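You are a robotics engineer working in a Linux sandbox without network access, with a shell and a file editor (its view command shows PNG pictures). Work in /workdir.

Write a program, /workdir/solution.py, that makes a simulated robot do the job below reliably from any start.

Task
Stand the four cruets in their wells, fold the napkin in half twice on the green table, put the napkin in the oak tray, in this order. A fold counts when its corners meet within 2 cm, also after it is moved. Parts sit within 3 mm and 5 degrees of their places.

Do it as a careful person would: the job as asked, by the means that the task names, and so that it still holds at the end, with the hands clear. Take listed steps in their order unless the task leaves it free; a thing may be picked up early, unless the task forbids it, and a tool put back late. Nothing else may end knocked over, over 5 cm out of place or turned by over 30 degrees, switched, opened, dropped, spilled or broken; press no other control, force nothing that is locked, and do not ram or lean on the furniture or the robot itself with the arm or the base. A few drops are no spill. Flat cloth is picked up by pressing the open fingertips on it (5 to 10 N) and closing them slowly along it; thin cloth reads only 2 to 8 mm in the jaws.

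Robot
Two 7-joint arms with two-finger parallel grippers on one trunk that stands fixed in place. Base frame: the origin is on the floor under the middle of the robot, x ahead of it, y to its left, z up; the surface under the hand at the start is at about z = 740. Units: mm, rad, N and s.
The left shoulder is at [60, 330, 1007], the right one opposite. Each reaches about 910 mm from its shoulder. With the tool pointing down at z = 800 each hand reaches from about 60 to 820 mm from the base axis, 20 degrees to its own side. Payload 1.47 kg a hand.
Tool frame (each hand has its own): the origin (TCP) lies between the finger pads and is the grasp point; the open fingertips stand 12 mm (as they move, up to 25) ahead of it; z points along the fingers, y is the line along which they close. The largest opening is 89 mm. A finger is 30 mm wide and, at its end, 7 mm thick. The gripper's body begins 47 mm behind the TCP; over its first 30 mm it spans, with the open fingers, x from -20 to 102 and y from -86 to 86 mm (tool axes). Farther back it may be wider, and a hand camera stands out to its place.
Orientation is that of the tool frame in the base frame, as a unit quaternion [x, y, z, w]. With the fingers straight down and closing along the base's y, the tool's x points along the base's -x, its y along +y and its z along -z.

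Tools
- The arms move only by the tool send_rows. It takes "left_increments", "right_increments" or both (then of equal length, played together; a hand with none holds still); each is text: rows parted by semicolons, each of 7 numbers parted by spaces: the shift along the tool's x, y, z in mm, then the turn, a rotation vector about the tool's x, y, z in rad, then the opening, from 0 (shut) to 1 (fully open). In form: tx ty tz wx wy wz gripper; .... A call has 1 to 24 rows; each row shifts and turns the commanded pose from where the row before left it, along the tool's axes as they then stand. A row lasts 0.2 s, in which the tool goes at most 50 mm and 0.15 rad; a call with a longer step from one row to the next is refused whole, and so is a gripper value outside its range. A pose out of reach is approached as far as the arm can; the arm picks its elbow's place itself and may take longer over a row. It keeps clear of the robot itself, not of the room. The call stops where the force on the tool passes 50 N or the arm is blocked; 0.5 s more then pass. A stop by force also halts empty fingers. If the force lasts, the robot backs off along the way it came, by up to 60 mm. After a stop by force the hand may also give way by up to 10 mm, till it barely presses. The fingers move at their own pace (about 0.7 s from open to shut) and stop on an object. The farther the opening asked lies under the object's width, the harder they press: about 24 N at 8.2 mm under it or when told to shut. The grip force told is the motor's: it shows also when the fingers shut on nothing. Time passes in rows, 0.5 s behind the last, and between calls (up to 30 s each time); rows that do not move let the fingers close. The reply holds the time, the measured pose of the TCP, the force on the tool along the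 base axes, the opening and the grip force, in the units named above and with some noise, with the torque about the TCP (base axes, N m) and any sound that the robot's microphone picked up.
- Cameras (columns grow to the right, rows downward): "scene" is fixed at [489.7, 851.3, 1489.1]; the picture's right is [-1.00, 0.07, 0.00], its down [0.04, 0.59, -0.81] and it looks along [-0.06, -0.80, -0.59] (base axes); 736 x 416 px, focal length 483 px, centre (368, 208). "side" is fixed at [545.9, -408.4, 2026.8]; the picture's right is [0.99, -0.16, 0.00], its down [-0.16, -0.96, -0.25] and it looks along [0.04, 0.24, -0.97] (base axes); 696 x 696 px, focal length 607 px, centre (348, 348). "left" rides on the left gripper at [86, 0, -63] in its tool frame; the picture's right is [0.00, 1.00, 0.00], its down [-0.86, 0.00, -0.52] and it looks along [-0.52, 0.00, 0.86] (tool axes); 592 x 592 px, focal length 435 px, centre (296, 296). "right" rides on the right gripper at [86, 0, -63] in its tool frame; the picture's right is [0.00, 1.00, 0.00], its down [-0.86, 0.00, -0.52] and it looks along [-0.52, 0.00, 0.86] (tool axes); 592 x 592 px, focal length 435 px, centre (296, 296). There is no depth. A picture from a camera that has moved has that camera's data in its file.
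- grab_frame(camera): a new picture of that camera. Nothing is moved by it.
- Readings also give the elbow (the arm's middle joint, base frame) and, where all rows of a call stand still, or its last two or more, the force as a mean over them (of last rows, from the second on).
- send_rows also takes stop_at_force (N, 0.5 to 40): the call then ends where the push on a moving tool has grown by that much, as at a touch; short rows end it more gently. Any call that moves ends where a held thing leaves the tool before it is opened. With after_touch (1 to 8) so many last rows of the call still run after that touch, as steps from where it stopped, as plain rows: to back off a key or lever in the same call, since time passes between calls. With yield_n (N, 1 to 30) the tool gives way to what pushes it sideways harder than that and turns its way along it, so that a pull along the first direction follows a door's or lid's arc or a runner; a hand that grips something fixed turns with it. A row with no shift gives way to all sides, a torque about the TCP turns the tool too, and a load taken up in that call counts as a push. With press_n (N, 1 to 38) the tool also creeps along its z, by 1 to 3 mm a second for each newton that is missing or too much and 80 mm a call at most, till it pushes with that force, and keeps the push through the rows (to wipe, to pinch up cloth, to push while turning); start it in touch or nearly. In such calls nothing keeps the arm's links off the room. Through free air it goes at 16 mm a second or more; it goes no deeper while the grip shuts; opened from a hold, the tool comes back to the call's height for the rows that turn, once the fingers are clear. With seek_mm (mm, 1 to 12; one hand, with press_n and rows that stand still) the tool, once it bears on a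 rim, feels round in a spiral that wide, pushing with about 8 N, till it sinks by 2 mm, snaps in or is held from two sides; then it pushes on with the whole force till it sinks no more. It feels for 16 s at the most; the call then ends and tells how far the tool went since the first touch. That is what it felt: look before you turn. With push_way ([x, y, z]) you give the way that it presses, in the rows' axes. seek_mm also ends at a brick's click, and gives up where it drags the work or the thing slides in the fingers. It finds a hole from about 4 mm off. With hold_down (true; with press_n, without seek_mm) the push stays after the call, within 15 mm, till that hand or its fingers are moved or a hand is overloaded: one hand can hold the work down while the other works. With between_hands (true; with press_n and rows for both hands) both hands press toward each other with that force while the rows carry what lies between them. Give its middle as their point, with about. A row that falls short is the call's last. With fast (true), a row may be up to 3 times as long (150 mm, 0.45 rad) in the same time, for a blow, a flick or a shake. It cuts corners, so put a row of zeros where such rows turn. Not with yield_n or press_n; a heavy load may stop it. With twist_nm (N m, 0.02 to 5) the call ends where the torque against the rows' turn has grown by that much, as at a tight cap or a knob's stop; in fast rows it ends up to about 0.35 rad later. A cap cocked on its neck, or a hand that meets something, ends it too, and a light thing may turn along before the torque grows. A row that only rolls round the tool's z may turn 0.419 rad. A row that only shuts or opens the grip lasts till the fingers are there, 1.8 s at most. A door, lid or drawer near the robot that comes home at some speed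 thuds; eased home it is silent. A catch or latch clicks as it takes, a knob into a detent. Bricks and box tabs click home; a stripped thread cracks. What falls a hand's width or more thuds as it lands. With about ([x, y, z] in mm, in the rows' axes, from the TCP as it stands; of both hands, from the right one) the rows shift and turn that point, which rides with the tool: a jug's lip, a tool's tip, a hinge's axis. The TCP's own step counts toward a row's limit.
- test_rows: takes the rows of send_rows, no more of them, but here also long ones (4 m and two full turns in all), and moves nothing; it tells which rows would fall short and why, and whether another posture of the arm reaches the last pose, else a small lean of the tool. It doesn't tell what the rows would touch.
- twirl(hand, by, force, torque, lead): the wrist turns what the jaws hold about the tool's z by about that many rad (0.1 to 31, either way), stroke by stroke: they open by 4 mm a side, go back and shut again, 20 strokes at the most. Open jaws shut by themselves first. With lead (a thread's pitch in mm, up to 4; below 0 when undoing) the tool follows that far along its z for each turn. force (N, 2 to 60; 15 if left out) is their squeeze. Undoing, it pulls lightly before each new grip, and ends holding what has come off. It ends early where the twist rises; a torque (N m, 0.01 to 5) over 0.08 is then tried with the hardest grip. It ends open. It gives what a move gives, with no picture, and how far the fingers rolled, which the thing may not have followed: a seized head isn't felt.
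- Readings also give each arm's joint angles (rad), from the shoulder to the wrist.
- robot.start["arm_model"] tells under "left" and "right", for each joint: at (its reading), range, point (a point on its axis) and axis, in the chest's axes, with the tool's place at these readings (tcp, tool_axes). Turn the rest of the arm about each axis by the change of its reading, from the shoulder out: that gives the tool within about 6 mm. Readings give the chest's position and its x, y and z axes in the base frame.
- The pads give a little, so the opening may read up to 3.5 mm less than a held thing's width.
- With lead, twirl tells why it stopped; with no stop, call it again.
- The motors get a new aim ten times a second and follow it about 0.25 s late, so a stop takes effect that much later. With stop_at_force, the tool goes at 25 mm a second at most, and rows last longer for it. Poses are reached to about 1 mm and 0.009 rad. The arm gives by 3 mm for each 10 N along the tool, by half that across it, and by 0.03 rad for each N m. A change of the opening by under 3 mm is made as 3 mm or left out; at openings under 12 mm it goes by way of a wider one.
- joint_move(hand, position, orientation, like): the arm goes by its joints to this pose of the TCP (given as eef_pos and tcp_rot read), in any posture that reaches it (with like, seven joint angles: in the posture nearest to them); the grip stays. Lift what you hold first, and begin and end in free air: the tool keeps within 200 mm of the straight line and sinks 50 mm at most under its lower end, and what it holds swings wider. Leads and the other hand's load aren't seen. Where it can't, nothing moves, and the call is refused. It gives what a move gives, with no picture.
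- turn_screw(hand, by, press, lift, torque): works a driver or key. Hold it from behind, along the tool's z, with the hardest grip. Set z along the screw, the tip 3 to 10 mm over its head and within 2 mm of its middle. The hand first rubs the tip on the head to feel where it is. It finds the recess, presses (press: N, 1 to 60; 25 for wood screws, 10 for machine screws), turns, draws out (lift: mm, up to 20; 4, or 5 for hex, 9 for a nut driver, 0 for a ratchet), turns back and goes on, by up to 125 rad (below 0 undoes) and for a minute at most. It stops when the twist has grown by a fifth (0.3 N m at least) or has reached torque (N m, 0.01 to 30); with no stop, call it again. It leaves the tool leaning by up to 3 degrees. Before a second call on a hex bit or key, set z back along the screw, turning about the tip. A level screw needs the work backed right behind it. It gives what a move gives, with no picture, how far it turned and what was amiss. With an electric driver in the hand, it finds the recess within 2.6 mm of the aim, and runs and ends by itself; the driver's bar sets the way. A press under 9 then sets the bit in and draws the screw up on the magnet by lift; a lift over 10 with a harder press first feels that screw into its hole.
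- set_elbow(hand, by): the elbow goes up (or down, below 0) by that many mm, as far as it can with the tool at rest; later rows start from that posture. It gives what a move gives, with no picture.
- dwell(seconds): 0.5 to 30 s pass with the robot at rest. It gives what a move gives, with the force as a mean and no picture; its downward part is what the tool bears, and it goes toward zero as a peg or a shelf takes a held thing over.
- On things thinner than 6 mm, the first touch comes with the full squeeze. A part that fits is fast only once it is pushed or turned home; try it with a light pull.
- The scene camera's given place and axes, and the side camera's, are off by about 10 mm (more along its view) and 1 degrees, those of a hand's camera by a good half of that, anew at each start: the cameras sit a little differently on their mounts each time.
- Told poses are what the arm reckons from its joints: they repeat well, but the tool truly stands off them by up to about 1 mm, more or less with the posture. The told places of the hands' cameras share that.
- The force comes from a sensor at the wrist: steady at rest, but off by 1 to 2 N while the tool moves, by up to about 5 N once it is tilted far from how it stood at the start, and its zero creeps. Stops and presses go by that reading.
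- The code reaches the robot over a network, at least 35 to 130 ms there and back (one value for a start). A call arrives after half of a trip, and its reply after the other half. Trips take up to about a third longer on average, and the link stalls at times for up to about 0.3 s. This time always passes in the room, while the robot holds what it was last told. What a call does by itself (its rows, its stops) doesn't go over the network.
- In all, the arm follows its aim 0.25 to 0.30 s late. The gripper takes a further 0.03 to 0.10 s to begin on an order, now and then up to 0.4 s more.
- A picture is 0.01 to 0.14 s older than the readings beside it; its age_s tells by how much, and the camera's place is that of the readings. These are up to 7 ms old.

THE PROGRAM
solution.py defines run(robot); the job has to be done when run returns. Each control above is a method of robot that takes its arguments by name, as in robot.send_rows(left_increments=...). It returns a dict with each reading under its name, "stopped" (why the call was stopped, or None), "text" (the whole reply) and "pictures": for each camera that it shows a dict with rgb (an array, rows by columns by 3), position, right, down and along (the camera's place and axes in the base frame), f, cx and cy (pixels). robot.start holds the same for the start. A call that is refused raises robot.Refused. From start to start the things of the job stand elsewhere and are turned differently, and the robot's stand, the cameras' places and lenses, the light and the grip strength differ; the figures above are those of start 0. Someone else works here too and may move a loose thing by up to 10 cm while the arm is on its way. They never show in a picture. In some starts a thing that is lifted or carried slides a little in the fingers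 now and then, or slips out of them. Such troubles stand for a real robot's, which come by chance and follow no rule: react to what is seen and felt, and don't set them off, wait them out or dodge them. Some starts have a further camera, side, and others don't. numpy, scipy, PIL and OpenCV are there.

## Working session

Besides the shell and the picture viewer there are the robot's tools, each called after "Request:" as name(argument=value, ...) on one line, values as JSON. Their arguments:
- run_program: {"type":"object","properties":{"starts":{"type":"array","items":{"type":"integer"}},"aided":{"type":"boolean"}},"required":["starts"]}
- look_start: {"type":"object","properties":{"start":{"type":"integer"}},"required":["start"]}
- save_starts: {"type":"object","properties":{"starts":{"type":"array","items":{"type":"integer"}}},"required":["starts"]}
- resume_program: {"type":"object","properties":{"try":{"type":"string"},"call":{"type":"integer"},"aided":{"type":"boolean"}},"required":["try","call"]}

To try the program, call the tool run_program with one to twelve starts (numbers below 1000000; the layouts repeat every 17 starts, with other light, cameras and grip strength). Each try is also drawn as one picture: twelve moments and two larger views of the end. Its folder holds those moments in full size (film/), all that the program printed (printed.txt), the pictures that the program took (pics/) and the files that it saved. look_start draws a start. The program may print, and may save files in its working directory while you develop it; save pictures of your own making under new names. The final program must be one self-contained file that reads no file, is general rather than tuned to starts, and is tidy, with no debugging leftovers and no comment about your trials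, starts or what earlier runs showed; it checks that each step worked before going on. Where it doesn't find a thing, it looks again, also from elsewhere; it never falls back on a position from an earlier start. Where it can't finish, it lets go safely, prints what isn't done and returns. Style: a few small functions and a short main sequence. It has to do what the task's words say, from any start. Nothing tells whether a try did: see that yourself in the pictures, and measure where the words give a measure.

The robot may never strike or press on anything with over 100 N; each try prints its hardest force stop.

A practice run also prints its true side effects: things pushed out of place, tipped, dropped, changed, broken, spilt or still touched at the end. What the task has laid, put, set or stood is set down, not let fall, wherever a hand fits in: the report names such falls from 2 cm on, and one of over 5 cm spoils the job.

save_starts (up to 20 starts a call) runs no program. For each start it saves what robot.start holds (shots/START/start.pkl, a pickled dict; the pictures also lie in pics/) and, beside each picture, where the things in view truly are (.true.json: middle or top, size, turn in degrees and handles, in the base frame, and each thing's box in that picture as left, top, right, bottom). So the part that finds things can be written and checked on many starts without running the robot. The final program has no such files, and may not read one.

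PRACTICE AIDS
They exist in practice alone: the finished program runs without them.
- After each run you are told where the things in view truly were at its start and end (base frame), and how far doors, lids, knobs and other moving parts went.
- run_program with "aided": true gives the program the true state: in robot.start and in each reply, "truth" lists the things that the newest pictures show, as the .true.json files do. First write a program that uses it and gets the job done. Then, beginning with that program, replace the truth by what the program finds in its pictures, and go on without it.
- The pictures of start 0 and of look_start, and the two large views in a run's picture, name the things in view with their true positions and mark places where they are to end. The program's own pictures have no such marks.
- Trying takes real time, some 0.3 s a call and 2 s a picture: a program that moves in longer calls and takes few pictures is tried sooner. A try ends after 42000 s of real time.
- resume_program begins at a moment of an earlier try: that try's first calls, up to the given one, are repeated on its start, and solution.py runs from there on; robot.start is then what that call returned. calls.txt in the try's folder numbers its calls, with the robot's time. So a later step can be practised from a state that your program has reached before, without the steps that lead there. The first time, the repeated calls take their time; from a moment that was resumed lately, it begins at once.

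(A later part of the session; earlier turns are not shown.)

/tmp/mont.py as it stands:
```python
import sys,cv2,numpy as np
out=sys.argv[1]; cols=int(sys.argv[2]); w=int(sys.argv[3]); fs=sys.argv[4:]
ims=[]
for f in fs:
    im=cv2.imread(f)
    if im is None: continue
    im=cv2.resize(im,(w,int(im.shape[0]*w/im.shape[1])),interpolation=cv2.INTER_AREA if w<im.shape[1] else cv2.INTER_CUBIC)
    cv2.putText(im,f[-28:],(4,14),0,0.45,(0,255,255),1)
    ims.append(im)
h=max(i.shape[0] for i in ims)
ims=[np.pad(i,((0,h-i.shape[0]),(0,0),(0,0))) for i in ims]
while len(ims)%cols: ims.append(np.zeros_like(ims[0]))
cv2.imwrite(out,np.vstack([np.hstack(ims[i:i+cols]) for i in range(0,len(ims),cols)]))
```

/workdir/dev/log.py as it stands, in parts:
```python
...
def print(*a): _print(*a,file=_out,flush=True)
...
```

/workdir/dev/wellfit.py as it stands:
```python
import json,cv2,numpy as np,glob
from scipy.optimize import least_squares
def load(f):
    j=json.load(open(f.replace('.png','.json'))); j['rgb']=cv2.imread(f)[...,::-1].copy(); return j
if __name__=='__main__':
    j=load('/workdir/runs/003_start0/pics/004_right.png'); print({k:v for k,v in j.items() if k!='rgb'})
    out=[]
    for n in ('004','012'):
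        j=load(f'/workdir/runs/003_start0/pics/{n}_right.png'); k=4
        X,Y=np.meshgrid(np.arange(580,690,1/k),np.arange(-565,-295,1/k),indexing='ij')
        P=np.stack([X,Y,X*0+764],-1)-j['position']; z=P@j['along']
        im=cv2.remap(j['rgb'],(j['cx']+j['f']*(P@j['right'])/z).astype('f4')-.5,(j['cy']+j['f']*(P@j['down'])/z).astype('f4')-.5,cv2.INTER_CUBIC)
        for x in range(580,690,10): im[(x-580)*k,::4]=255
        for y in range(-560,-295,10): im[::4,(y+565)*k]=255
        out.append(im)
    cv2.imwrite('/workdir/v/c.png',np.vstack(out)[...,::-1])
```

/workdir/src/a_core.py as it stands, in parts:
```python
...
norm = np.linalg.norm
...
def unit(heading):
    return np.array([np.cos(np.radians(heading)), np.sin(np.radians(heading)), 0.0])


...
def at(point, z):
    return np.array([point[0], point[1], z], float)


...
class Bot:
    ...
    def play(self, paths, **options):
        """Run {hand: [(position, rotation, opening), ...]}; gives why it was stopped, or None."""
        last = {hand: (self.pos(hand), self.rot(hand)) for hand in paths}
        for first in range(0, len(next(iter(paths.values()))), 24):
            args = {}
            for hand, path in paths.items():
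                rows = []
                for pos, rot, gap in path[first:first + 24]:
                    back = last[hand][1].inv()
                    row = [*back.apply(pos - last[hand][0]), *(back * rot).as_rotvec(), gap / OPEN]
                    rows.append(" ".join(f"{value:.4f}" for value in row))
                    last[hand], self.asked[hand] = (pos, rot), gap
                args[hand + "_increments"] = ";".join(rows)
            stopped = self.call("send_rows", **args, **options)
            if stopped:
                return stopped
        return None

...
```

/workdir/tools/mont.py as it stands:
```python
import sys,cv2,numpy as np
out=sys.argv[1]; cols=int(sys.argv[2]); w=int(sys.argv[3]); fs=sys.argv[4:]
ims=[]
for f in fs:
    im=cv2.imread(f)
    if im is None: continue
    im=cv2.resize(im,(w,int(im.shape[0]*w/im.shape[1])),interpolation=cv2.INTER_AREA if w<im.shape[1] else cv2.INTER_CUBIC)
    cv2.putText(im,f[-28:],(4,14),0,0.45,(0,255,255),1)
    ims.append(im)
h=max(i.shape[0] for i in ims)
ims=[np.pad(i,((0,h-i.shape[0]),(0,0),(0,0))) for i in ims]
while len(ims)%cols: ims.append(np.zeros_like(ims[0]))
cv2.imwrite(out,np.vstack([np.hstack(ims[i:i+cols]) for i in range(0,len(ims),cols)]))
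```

View /workdir/v/a.png

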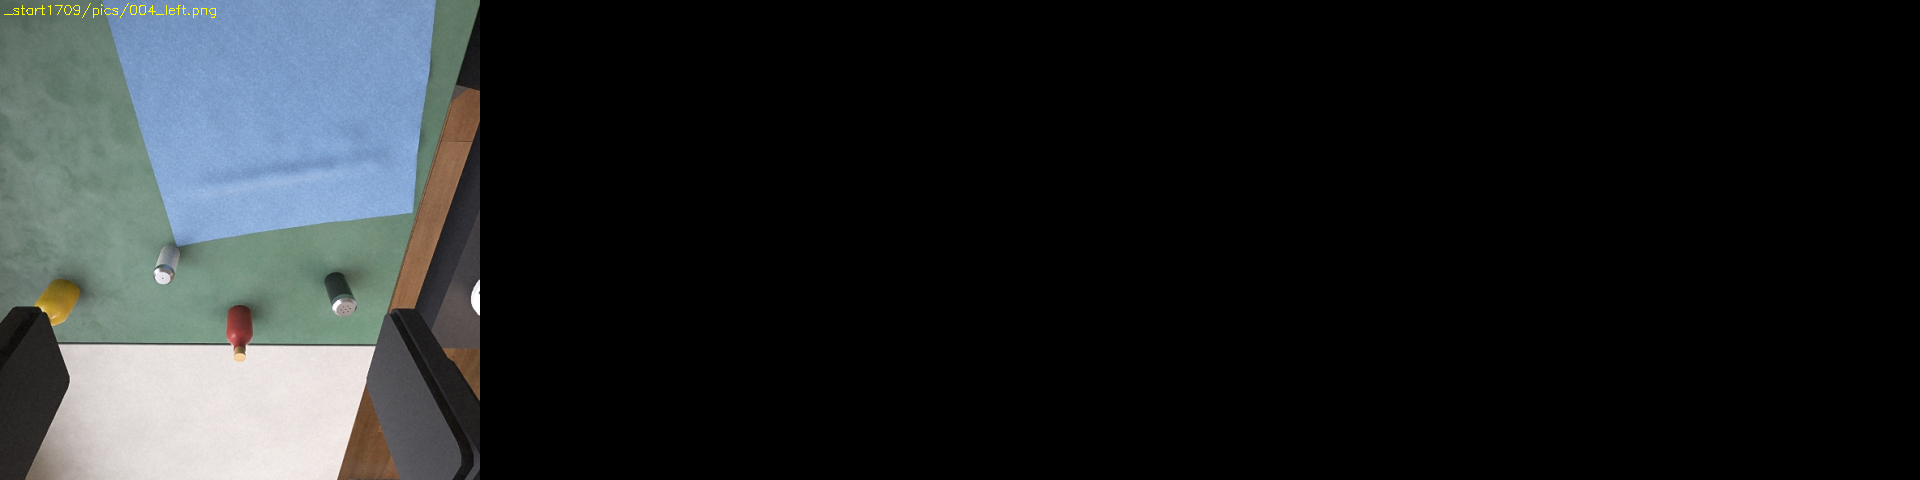

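View /workdir/v/b.png

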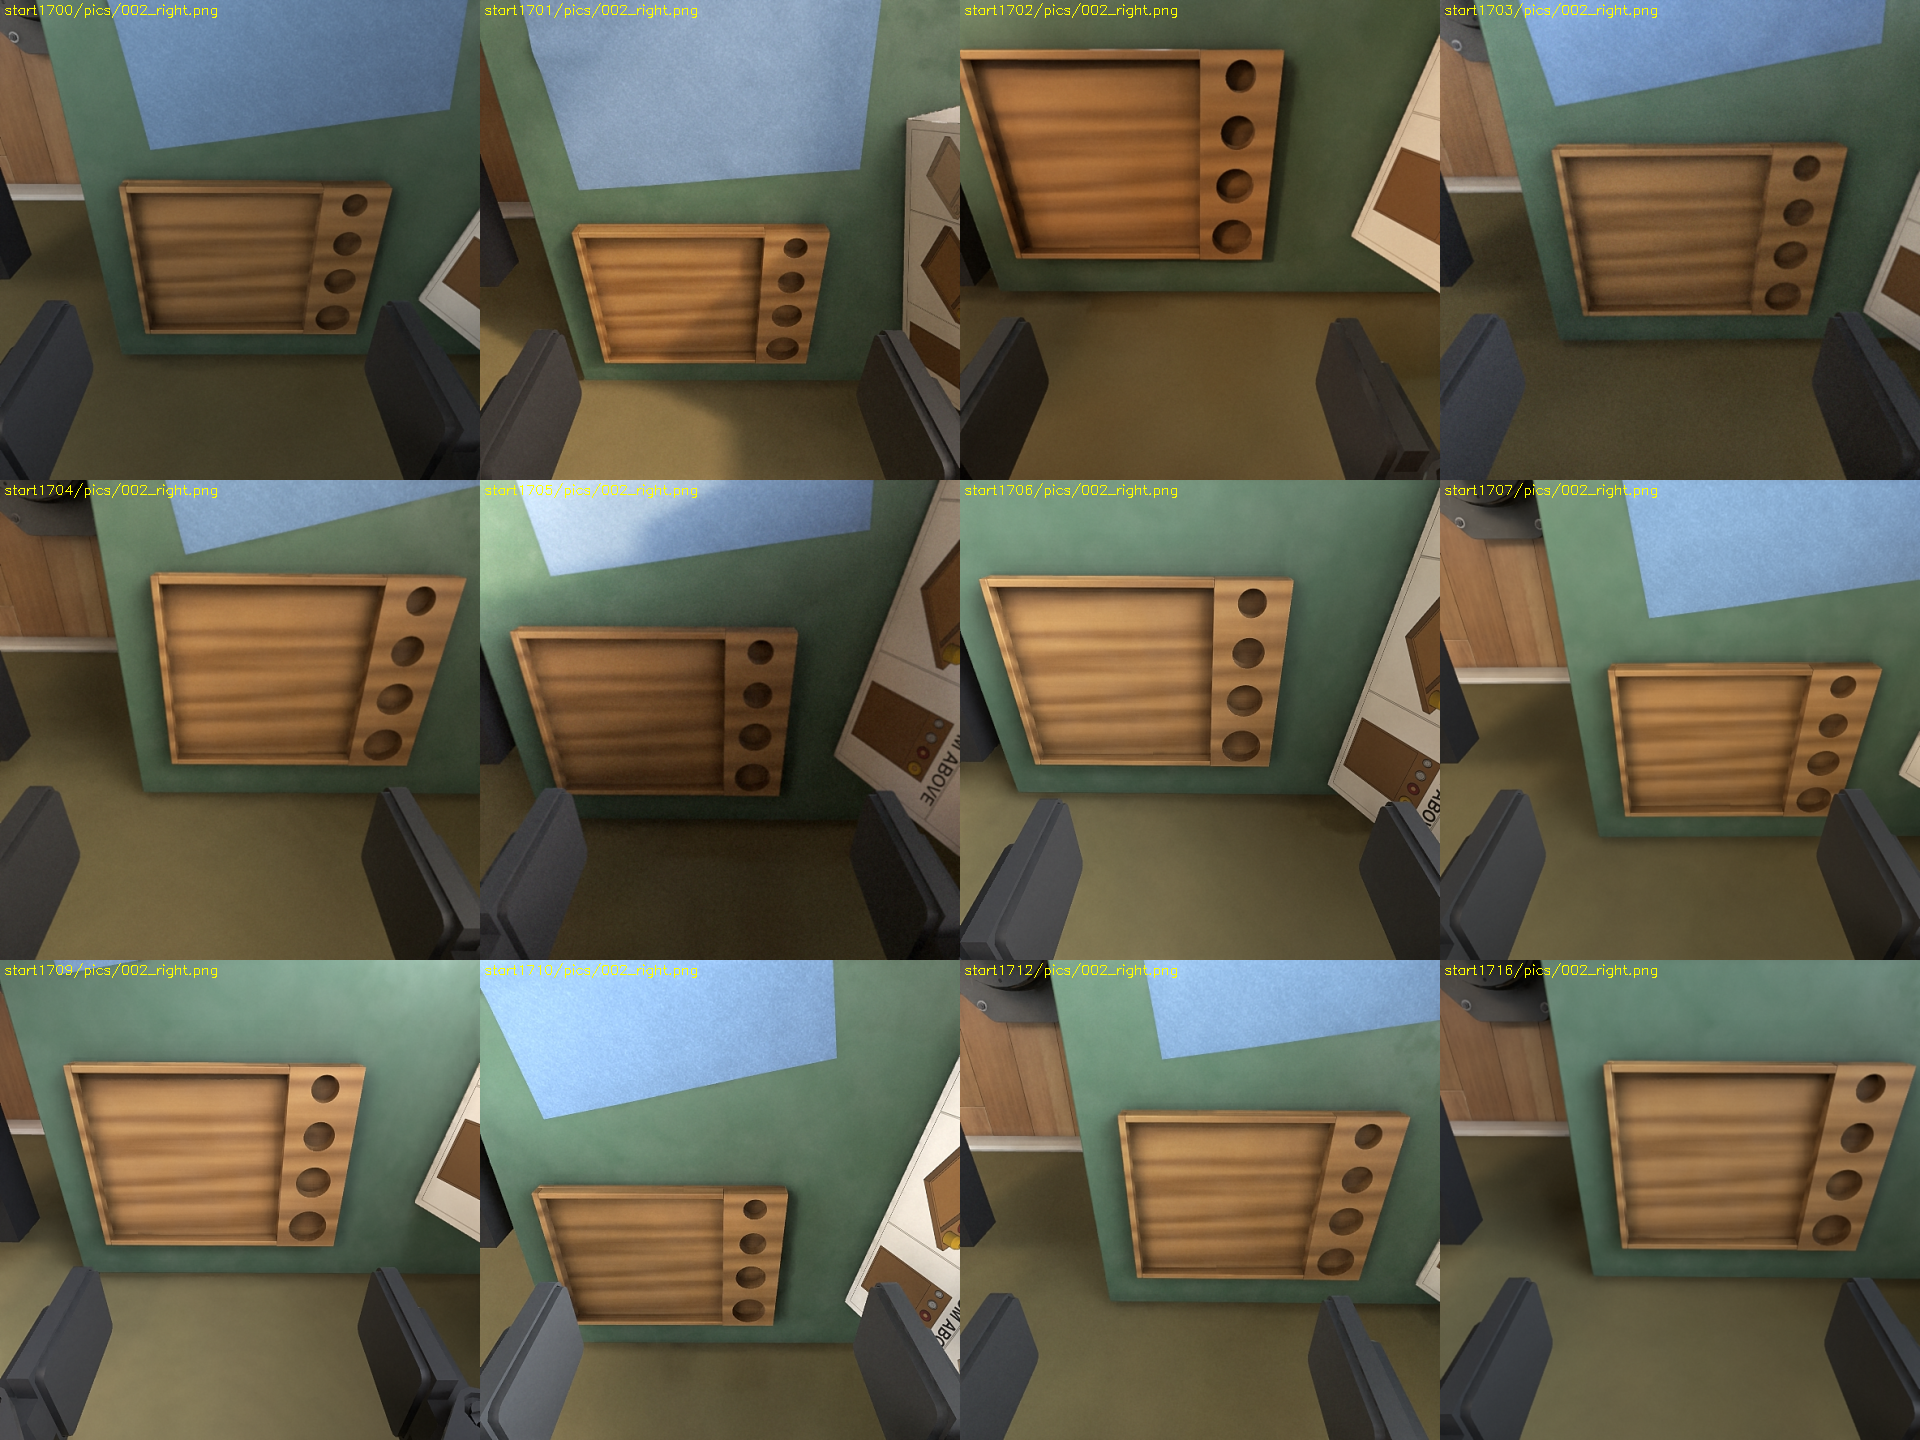

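```bash
cd /workdir; for d in runs/012_start17{00,01,09,10}; do ls $d; ls $d/pics/*.png | xargs -n1 basename | tr '\n' ' '; echo; done; cat runs/012_start1700/printed.txt | head
```

```text
calls.txt
film
film.png
log.txt
meta.json
pics
printed.txt
solution.py
000_left.png 000_right.png 000_scene.png 000_side.png 002_right.png 005_left.png 006_scene.png 010_right.png 012_right.png 015_right.png 017_right.png 021_right.png 026_left.png 030_left.png 032_left.png 036_left.png 042_left.png 047_right.png 051_right.png 053_right.png 058_right.png 061_right.png 065_right.png 070_right.png 075_right.png 079_right.png 081_right.png 086_right.png 089_right.png 093_right.png 098_right.png 103_left.png 106_left.png 109_left.png 112_left.png 118_left.png 123_right.png 126_right.png 128_right.png 133_right.png 137_right.png 140_right.png 146_right.png 151_left.png 154_left.png 156_left.png 159_left.png 165_left.png 169_right.png 173_right.png 175_right.png 180_right.png 183_right.png 186_right.png 191_right.png 194_right.png 196_right.png 
calls.txt
film
film.png
log.txt
meta.json
pics
printed.txt
solution.py
000_left.png 000_right.png 000_scene.png 000_side.png 002_right.png 005_left.png 006_scene.png 010_right.png 012_right.png 015_right.png 017_right.png 021_right.png 026_right.png 030_right.png 032_right.png 037_right.png 040_right.png 044_right.png 049_right.png 054_left.png 058_left.png 060_left.png 063_left.png 069_left.png 074_right.png 078_right.png 081_right.png 086_right.png 089_right.png 092_right.png 097_right.png 102_left.png 106_left.png 108_left.png 111_left.png 117_left.png 122_right.png 125_right.png 128_right.png 132_right.png 136_right.png 139_right.png 144_right.png 148_right.png 152_right.png 154_right.png 159_right.png 162_right.png 165_right.png 170_right.png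 173_right.png 175_right.png 
calls.txt
film
film.png
log.txt
meta.json
pics
printed.txt
solution.py
000_left.png 000_right.png 000_scene.png 000_side.png 002_right.png 004_left.png 006_scene.png 010_right.png 012_right.png 015_right.png 017_right.png 021_right.png 025_left.png 029_left.png 032_left.png 035_left.png 041_left.png 046_right.png 050_right.png 052_right.png 057_right.png 060_right.png 064_right.png 070_right.png 075_left.png 078_left.png 081_left.png 084_left.png 090_left.png 095_right.png 099_right.png 101_right.png 106_right.png 110_right.png 113_right.png 118_right.png 124_left.png 128_left.png 130_left.png 133_left.png 139_left.png 144_right.png 147_right.png 149_right.png 154_right.png 158_right.png 161_right.png 165_right.png 170_left.png 174_left.png 176_left.png 179_left.png 185_left.png 189_right.png 193_right.png 195_right.png 199_right.png 202_right.png 206_right.png 210_right.png 213_right.png 216_right.png 
calls.txt
film
film.png
log.txt
meta.json
pics
printed.txt
solution.py
000_left.png 000_right.png 000_scene.png 000_side.png 002_right.png 005_left.png 006_scene.png 010_right.png 012_right.png 015_right.png 017_right.png 021_right.png 026_right.png 030_right.png 032_right.png 037_right.png 040_right.png 044_right.png 049_right.png 054_right.png 058_right.png 060_right.png 065_right.png 068_right.png 072_right.png 077_right.png 082_right.png 085_right.png 088_right.png 093_right.png 096_right.png 100_right.png 106_right.png 111_left.png 115_left.png 117_left.png 120_left.png 126_left.png 131_right.png 134_right.png 137_right.png 141_right.png 145_right.png 148_right.png 153_right.png 156_right.png 158_right.png 
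```

```bash
cd /workdir; cat > tools/pics.py <<'E'
import json,glob,sys
def pics(run,tag,hand=None):
    out=[]
    for d in sorted(glob.glob(f'/workdir/runs/{run}')):
        try: M=json.load(open(d+'/meta.json'))
        except Exception: continue
        F={h:sorted(glob.glob(f'{d}/pics/*_{h}.png'),key=lambda f:int(f.split('/')[-1].split('_')[0]))[1:] for h in('left','right','scene')}
        for m in M:
            if not F[m['hand']]: continue
            m['file']=F[m['hand']].pop(0); m['dir']=d
            if m['tag'].startswith(tag) and hand in(None,m['hand']): out.append(m)
    return out
if __name__=='__main__':
    print(' '.join(m['file'].replace('/workdir/','') for m in pics(*sys.argv[1:])))
E
python tools/mont.py v/a.png 4 480 $(python tools/pics.py '012*' cruets); python tools/mont.py v/b.png 6 330 $(for n in salt pepper vinegar oil; do for t in over round held above near placed; do python tools/pics.py '012*1703' "$t $n" right; done; done)
```

```text
(no output)
```

View /workdir/v/a.png

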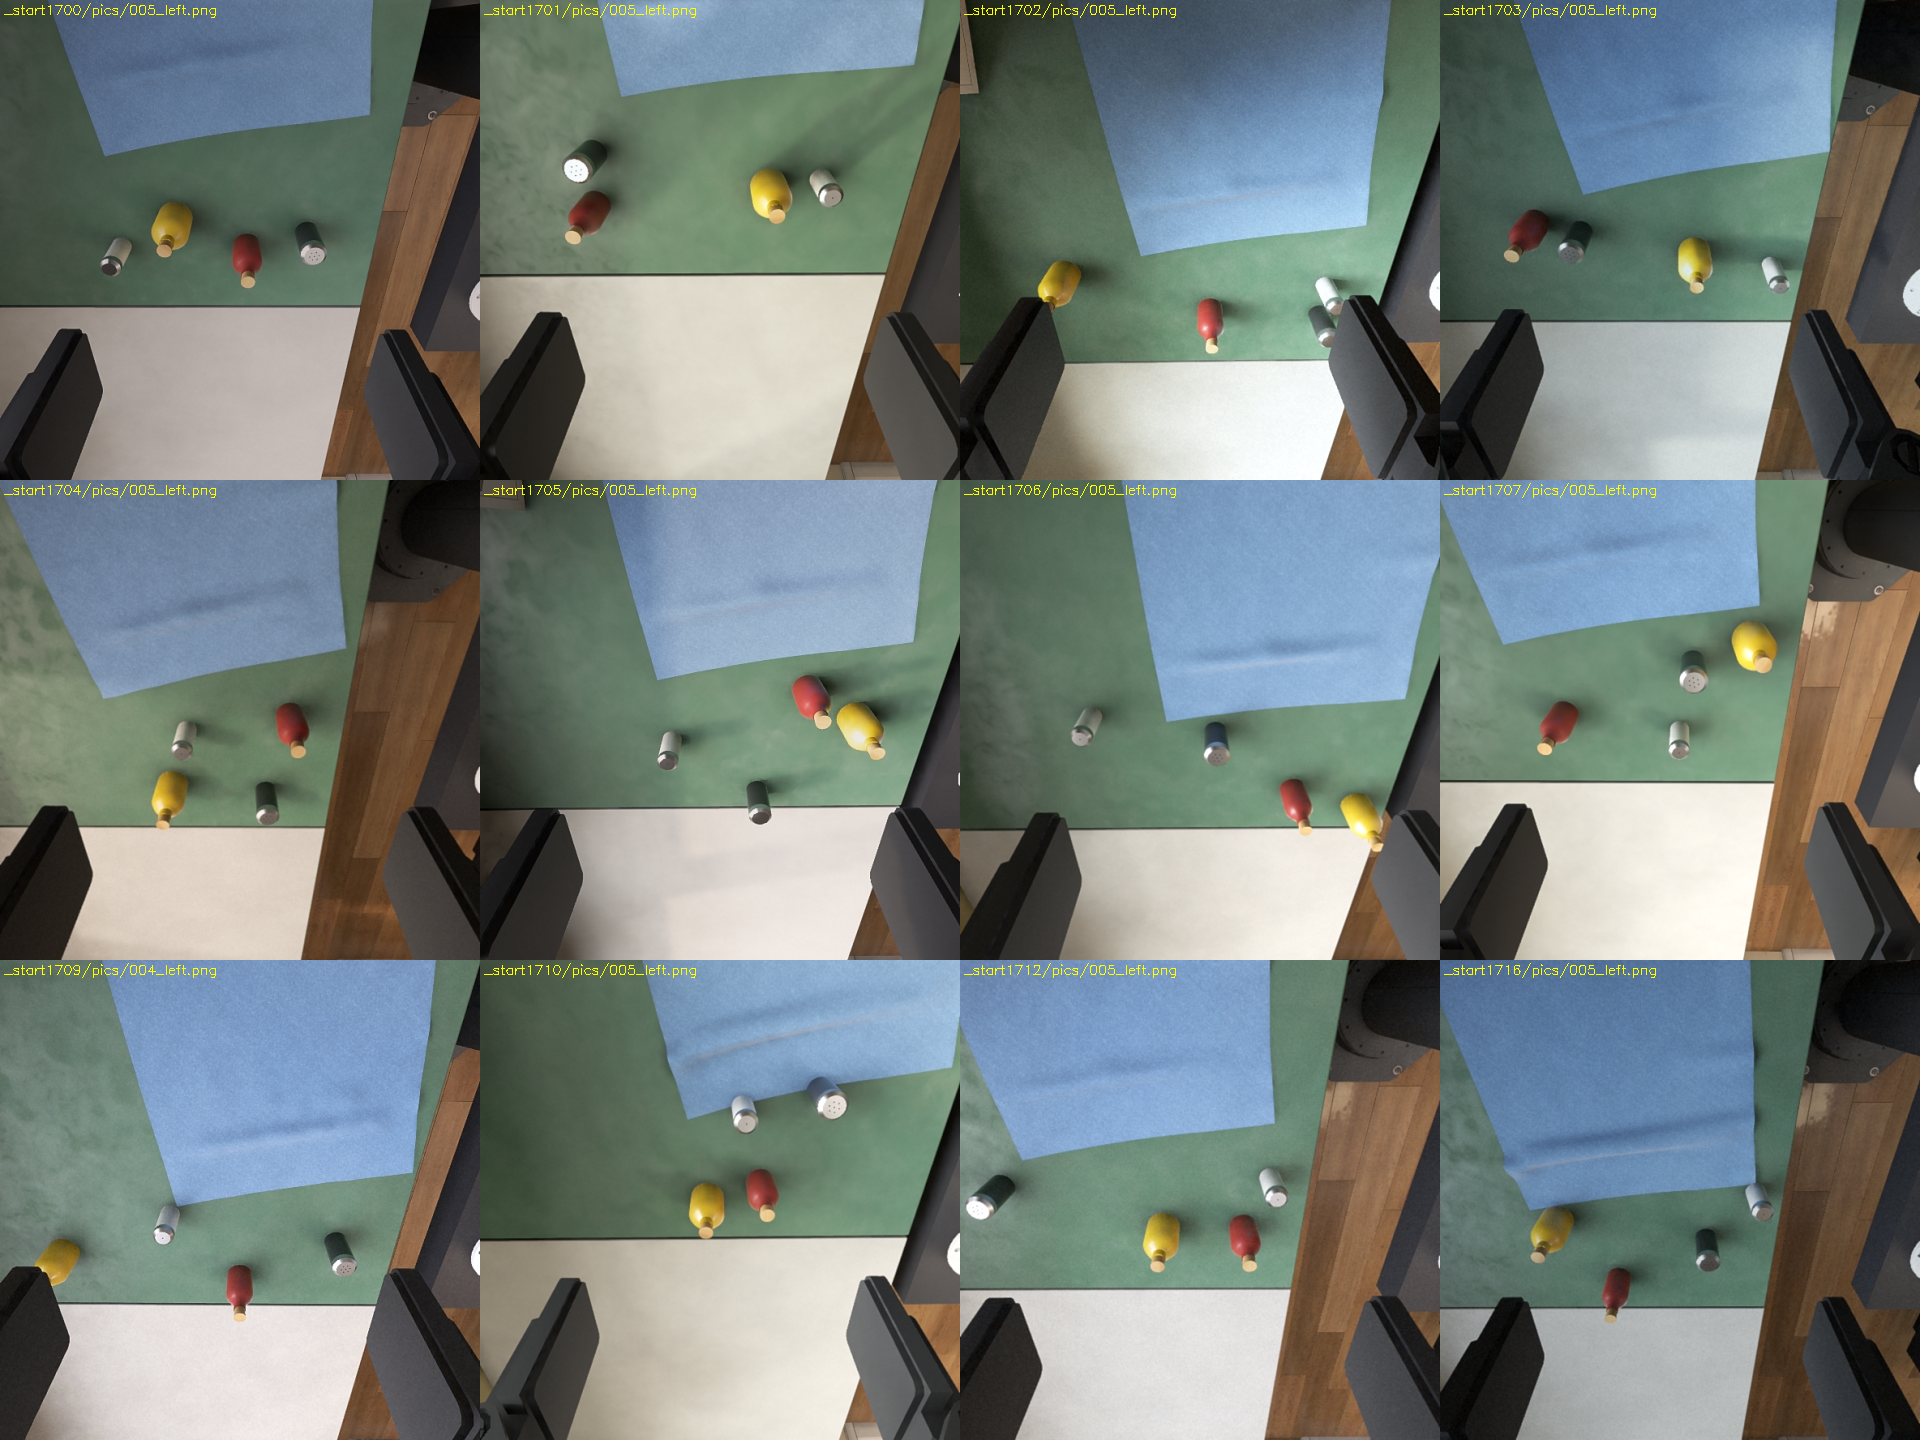

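View /workdir/v/b.png

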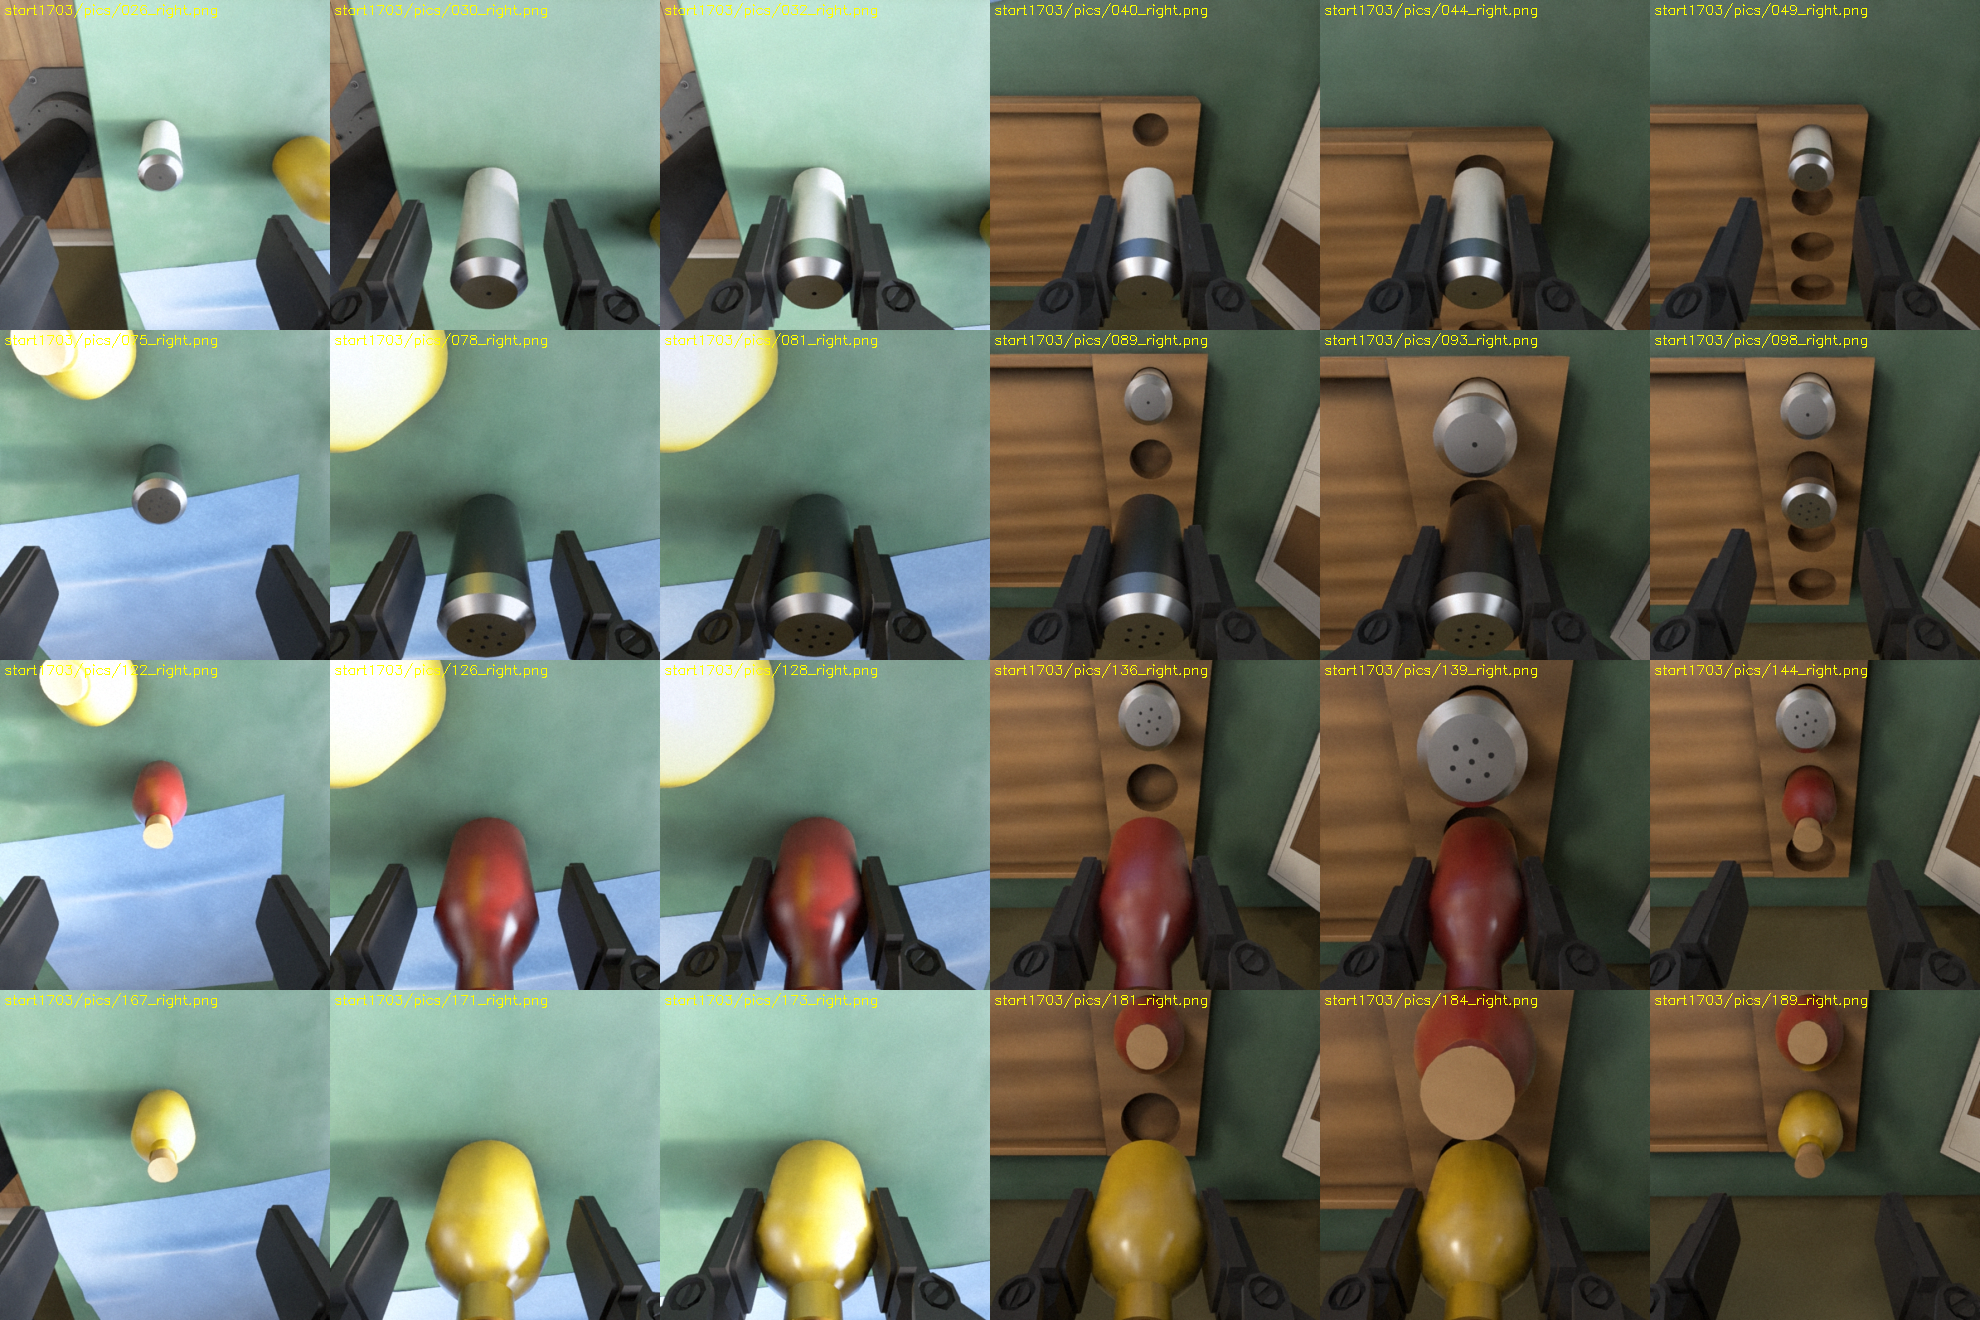

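```bash
cd /workdir; cat > src/b_view.py <<'E'


# ---------------------------------------------------------------- seeing

class View:
    """A picture of a hand's camera. mount corrects the camera's told place (mm) and axes (mrad)."""

    def __init__(self, picture, mount):
        self.picture, self.mount = picture, mount
        self.told = np.array([picture["right"], picture["down"], picture["along"]], float)
        self.centre = np.array([picture["cx"], picture["cy"]]) - 0.5
        self.image = np.log(cv2.GaussianBlur(np.asarray(picture["rgb"], np.float32), (0, 0), 0.9) + 10)

    @property
    def eye(self):
        return self.picture["position"] + self.mount[:3] @ self.told

    @property
    def axes(self):
        return cv2.Rodrigues(self.mount[3:] / 1000)[0] @ self.told

    def pixels(self, points):
        seen = (points - self.eye) @ self.axes.T
        return self.centre + self.picture["f"] * seen[..., :2] / np.maximum(seen[..., 2:], 1)

    def cast(self, pixels, z):
        """Where the rays through these pixels meet the height z."""
        rays = (pixels - self.centre) / self.picture["f"] @ self.axes[:2] + self.axes[2]
        return self.eye + rays * ((z - self.eye[2]) / rays[..., 2])[..., None]

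    def grain(self, points):
        """The size of a pixel at these points."""
        return norm(points - self.eye, axis=-1, keepdims=True) / self.picture["f"]

    def colours(self, points):
        """Log of red, green and blue at these points; nan outside of the picture."""
        pixels = self.pixels(points).astype(np.float32).reshape(-1, 2)
        padded = np.resize(pixels, (len(pixels) // 1000 + 1, 1000, 2))
        found = cv2.remap(self.image, padded, None, cv2.INTER_LINEAR, borderValue=(np.nan,) * 3)
        return found.reshape(-1, 3)[:len(pixels)].reshape(points.shape)

    def contrast(self, points, normals, width):
        """How much the colour changes across an outline, between width before and behind it."""
        change = self.colours(points + normals * width) - self.colours(points - normals * width)
        return np.nan_to_num(norm(change, axis=-1))

    def edges(self, points, normals, reach):
        """The pixel and the strength of the clearest edge within reach pixels of each point."""
        steps = np.arange(-reach, reach + 0.1, 0.25)[:, None, None]
        normals = normals * self.grain(points)
        strength = self.contrast(points + normals * steps, normals, 1.0)
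        best = np.argmax(strength * (1 - 0.3 * (steps[..., 0] / reach) ** 2), axis=0)
        inside = (best > 0) & (best < len(steps) - 1)
        return self.pixels(points + normals * steps[best, 0]), strength[best, np.arange(len(best))] * inside


def fit(views, outline, guess, spread, reaches=(6, 3, 2)):
    """Move outline(view, values) -> (points, normals) onto the edges in the views.

    spread tells how far each value may be off. Gives the values and the share of the outline that was seen."""
    values = np.array(guess, float)
    for reach in reaches:
        found = [view.edges(*outline(view, values), reach) for view in views]

        def misses(trial):
            parts = []
            for view, (pixels, _) in zip(views, found):
                points, normals = outline(view, trial)
                parts.append(np.sum((view.cast(pixels, points[:, 2]) - points) * normals / view.grain(points), axis=1))
            return np.concatenate(parts)
        strength = np.concatenate([strength for _, strength in found])
        weight = np.clip(strength / 0.2, 0, 1)
        values = least_squares(lambda trial: np.r_[weight * np.arcsinh(misses(trial) * 2), (trial - guess) / spread],
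                               values, loss="cauchy", max_nfev=12).x
    return values, np.mean((np.abs(misses(values)) < 1.2) & (strength > 0.05))
E
cat > dev/t_cal.py <<'E'
import sys; sys.path[:0]=['/workdir/tools','/workdir/dev']
exec(open('/workdir/src/a_core.py').read()+open('/workdir/src/b_view.py').read())
from pics import pics
from wellfit import load
import glob,pickle,time
np.set_printoptions(precision=2,suppress=True,linewidth=200)
def V(m,mount):
    j=load(m['file']); j['position']=np.array(j['position']); return View(j,mount)
ang=np.arange(0,360,7.5); N=np.array([unit(a) for a in ang])
W0=np.array([96,41.5,-19.5,-86.5,15,18,21.5,25])
def wells(t,W):
    u,v=unit(t[2]),unit(t[2]+90)
    P=np.concatenate([at(t,764)+u*120+v*W[i]+N*W[4+i] for i in range(4)]); return P,np.tile(N,(4,1))
out={}; Ws=[]
for d in sorted(glob.glob('/workdir/runs/012_*')):
    run=d.split('/')[-1]; ms=pics(run,'cal'); mount=np.zeros(6); views=[V(m,mount) for m in ms]
    tr=[t for m in ms for t in m['truth'] if t['name']=='oak tray' and 'centre' in t][0]['centre']
    # per view coarse shift
    sh=[]
    for v in views:
        G=np.array([[x,y,0] for x in np.arange(-20,20.1,1) for y in np.arange(-20,20.1,1)]); P,Nn=wells([*tr[:2],0],W0)
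        s=np.minimum(v.contrast(P+G[:,None],Nn,1.5),0.4).mean(1); sh.append(G[s.argmax()])
    pix=[v.pixels(wells([*tr[:2],0],W0)[0]+s) for v,s in zip(views,sh)]
    def f(x):
        mount[:]=x[3:]; return np.r_[np.concatenate([(v.cast(p,764)-wells(x[:3],W0)[0])[::12,:2].ravel() for v,p in zip(views,pix)]),x[3:]/[6,6,6,10,10,10]]
    x=least_squares(f,np.r_[tr[:2],np.zeros(7)]).x
    def outline(view,x):
        mount[:]=x[3:9]; return wells(x[:3],W0+np.r_[x[9:13]-x[9:13].mean(),x[13:]])
    t0=time.time(); x2,q=fit(views,outline,np.r_[x,np.zeros(8)],np.array([9,9,3,6,6,6,10,10,10]+[1]*8),reaches=(8,4,3,2))
    print(run[-4:],x2[:3]-[*tr[:2],0],x2[3:9],W0+np.r_[x2[9:13]-x2[9:13].mean(),x2[13:]],'%.2f'%q,'%.1f'%(time.time()-t0)); out[run]=x2; Ws.append(x2[9:])
print(W0+np.mean(Ws,0)); pickle.dump(out,open('/workdir/v/cal.pkl','wb'))
E
python dev/t_cal.py
```

```text
1700 [-0.46  0.42  0.22] [  2.     4.32  -1.55   8.6  -10.09   5.7 ] [ 96.75  41.64 -19.45 -87.44  14.9   18.02  21.5   24.97] 0.91 0.3
1701 [ 0.52  0.77 -0.08] [ 0.68 -3.43 -0.32  6.36  2.95  0.18] [ 96.9   41.78 -19.47 -87.71  14.96  18.09  21.6   25.06] 0.93 0.6
1702 [0.01 0.14 0.03] [ 5.87  0.29 -4.08 -4.2  -0.14  2.95] [ 96.92  41.68 -19.51 -87.59  14.83  17.97  21.49  24.92] 0.92 0.4
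1703 [ 0.4   0.24 -0.  ] [ 3.86  4.21  3.4  -8.13  2.3  -4.55] [ 97.05  41.88 -19.55 -87.88  14.82  18.05  21.56  24.96] 0.91 0.6
1704 [0.7  0.4  0.12] [ 5.5   3.79  3.24  3.42 -4.62  8.65] [ 96.38  41.59 -19.22 -87.24  14.8   17.9   21.42  24.9 ] 0.91 0.5
1705 [ 0.45  1.26 -0.19] [ 0.82  1.26 -5.03 -2.34  4.47 -0.04] [ 96.5   41.58 -19.3  -87.28  14.7   17.86  21.38  24.9 ] 0.92 0.6
1706 [ 0.58 -0.01  0.01] [-6.97 -0.75  1.72  9.81  1.96  6.23] [ 96.34  41.53 -19.27 -87.1   14.93  17.99  21.45  24.95] 0.92 0.6
1707 [ 0.05  0.88 -0.12] [ 0.31  2.18 -0.75  4.81  4.68 -4.74] [ 96.28  41.47 -19.26 -86.99  14.85  17.91  21.41  24.89] 0.92 0.3
1709 [ 0.64 -1.02 -0.04] [  1.19   0.07 -13.57   6.72  -2.93   2.84] [ 98.06  43.18 -17.78 -91.97  14.91  17.98  21.52  27.96] 0.79 0.6
1710 [ 0.92  1.57 -0.1 ] [ 0.22 -0.58 -2.13 -6.85 -0.95 -1.05] [ 96.39  41.51 -19.28 -87.13  14.93  17.98  21.46  24.97] 0.93 0.4
1712 [ 0.3   1.57 -0.21] [ 8.92 -4.71 -1.11  0.05  4.96  0.95] [ 96.25  41.41 -19.28 -86.88  14.9   17.93  21.41  24.86] 0.93 0.4
1716 [ 0.61 -1.48  0.04] [-2.23  0.06 -1.77 -0.53  4.02  2.94] [ 96.81  41.74 -19.41 -87.64  14.8   17.97  21.53  25.02] 0.93 0.5
[ 96.5   41.53 -19.46 -87.96  14.86  17.97  21.48  25.2 ]
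```

```bash
cd /workdir; python tools/mont.py v/a.png 5 390 $(python tools/pics.py '012*1709' cal) $(python tools/pics.py '012*1705' cal); ls src dev
```

```text
dev:
c1.py
clear.py
e1.py
e2.py
e3.py
e4.py
e5.py
e6.py
e7.py
e8.py
kin.py
lib.py
log.py
t_cal.py
wellfit.py

src:
a_core.py
b_view.py
```

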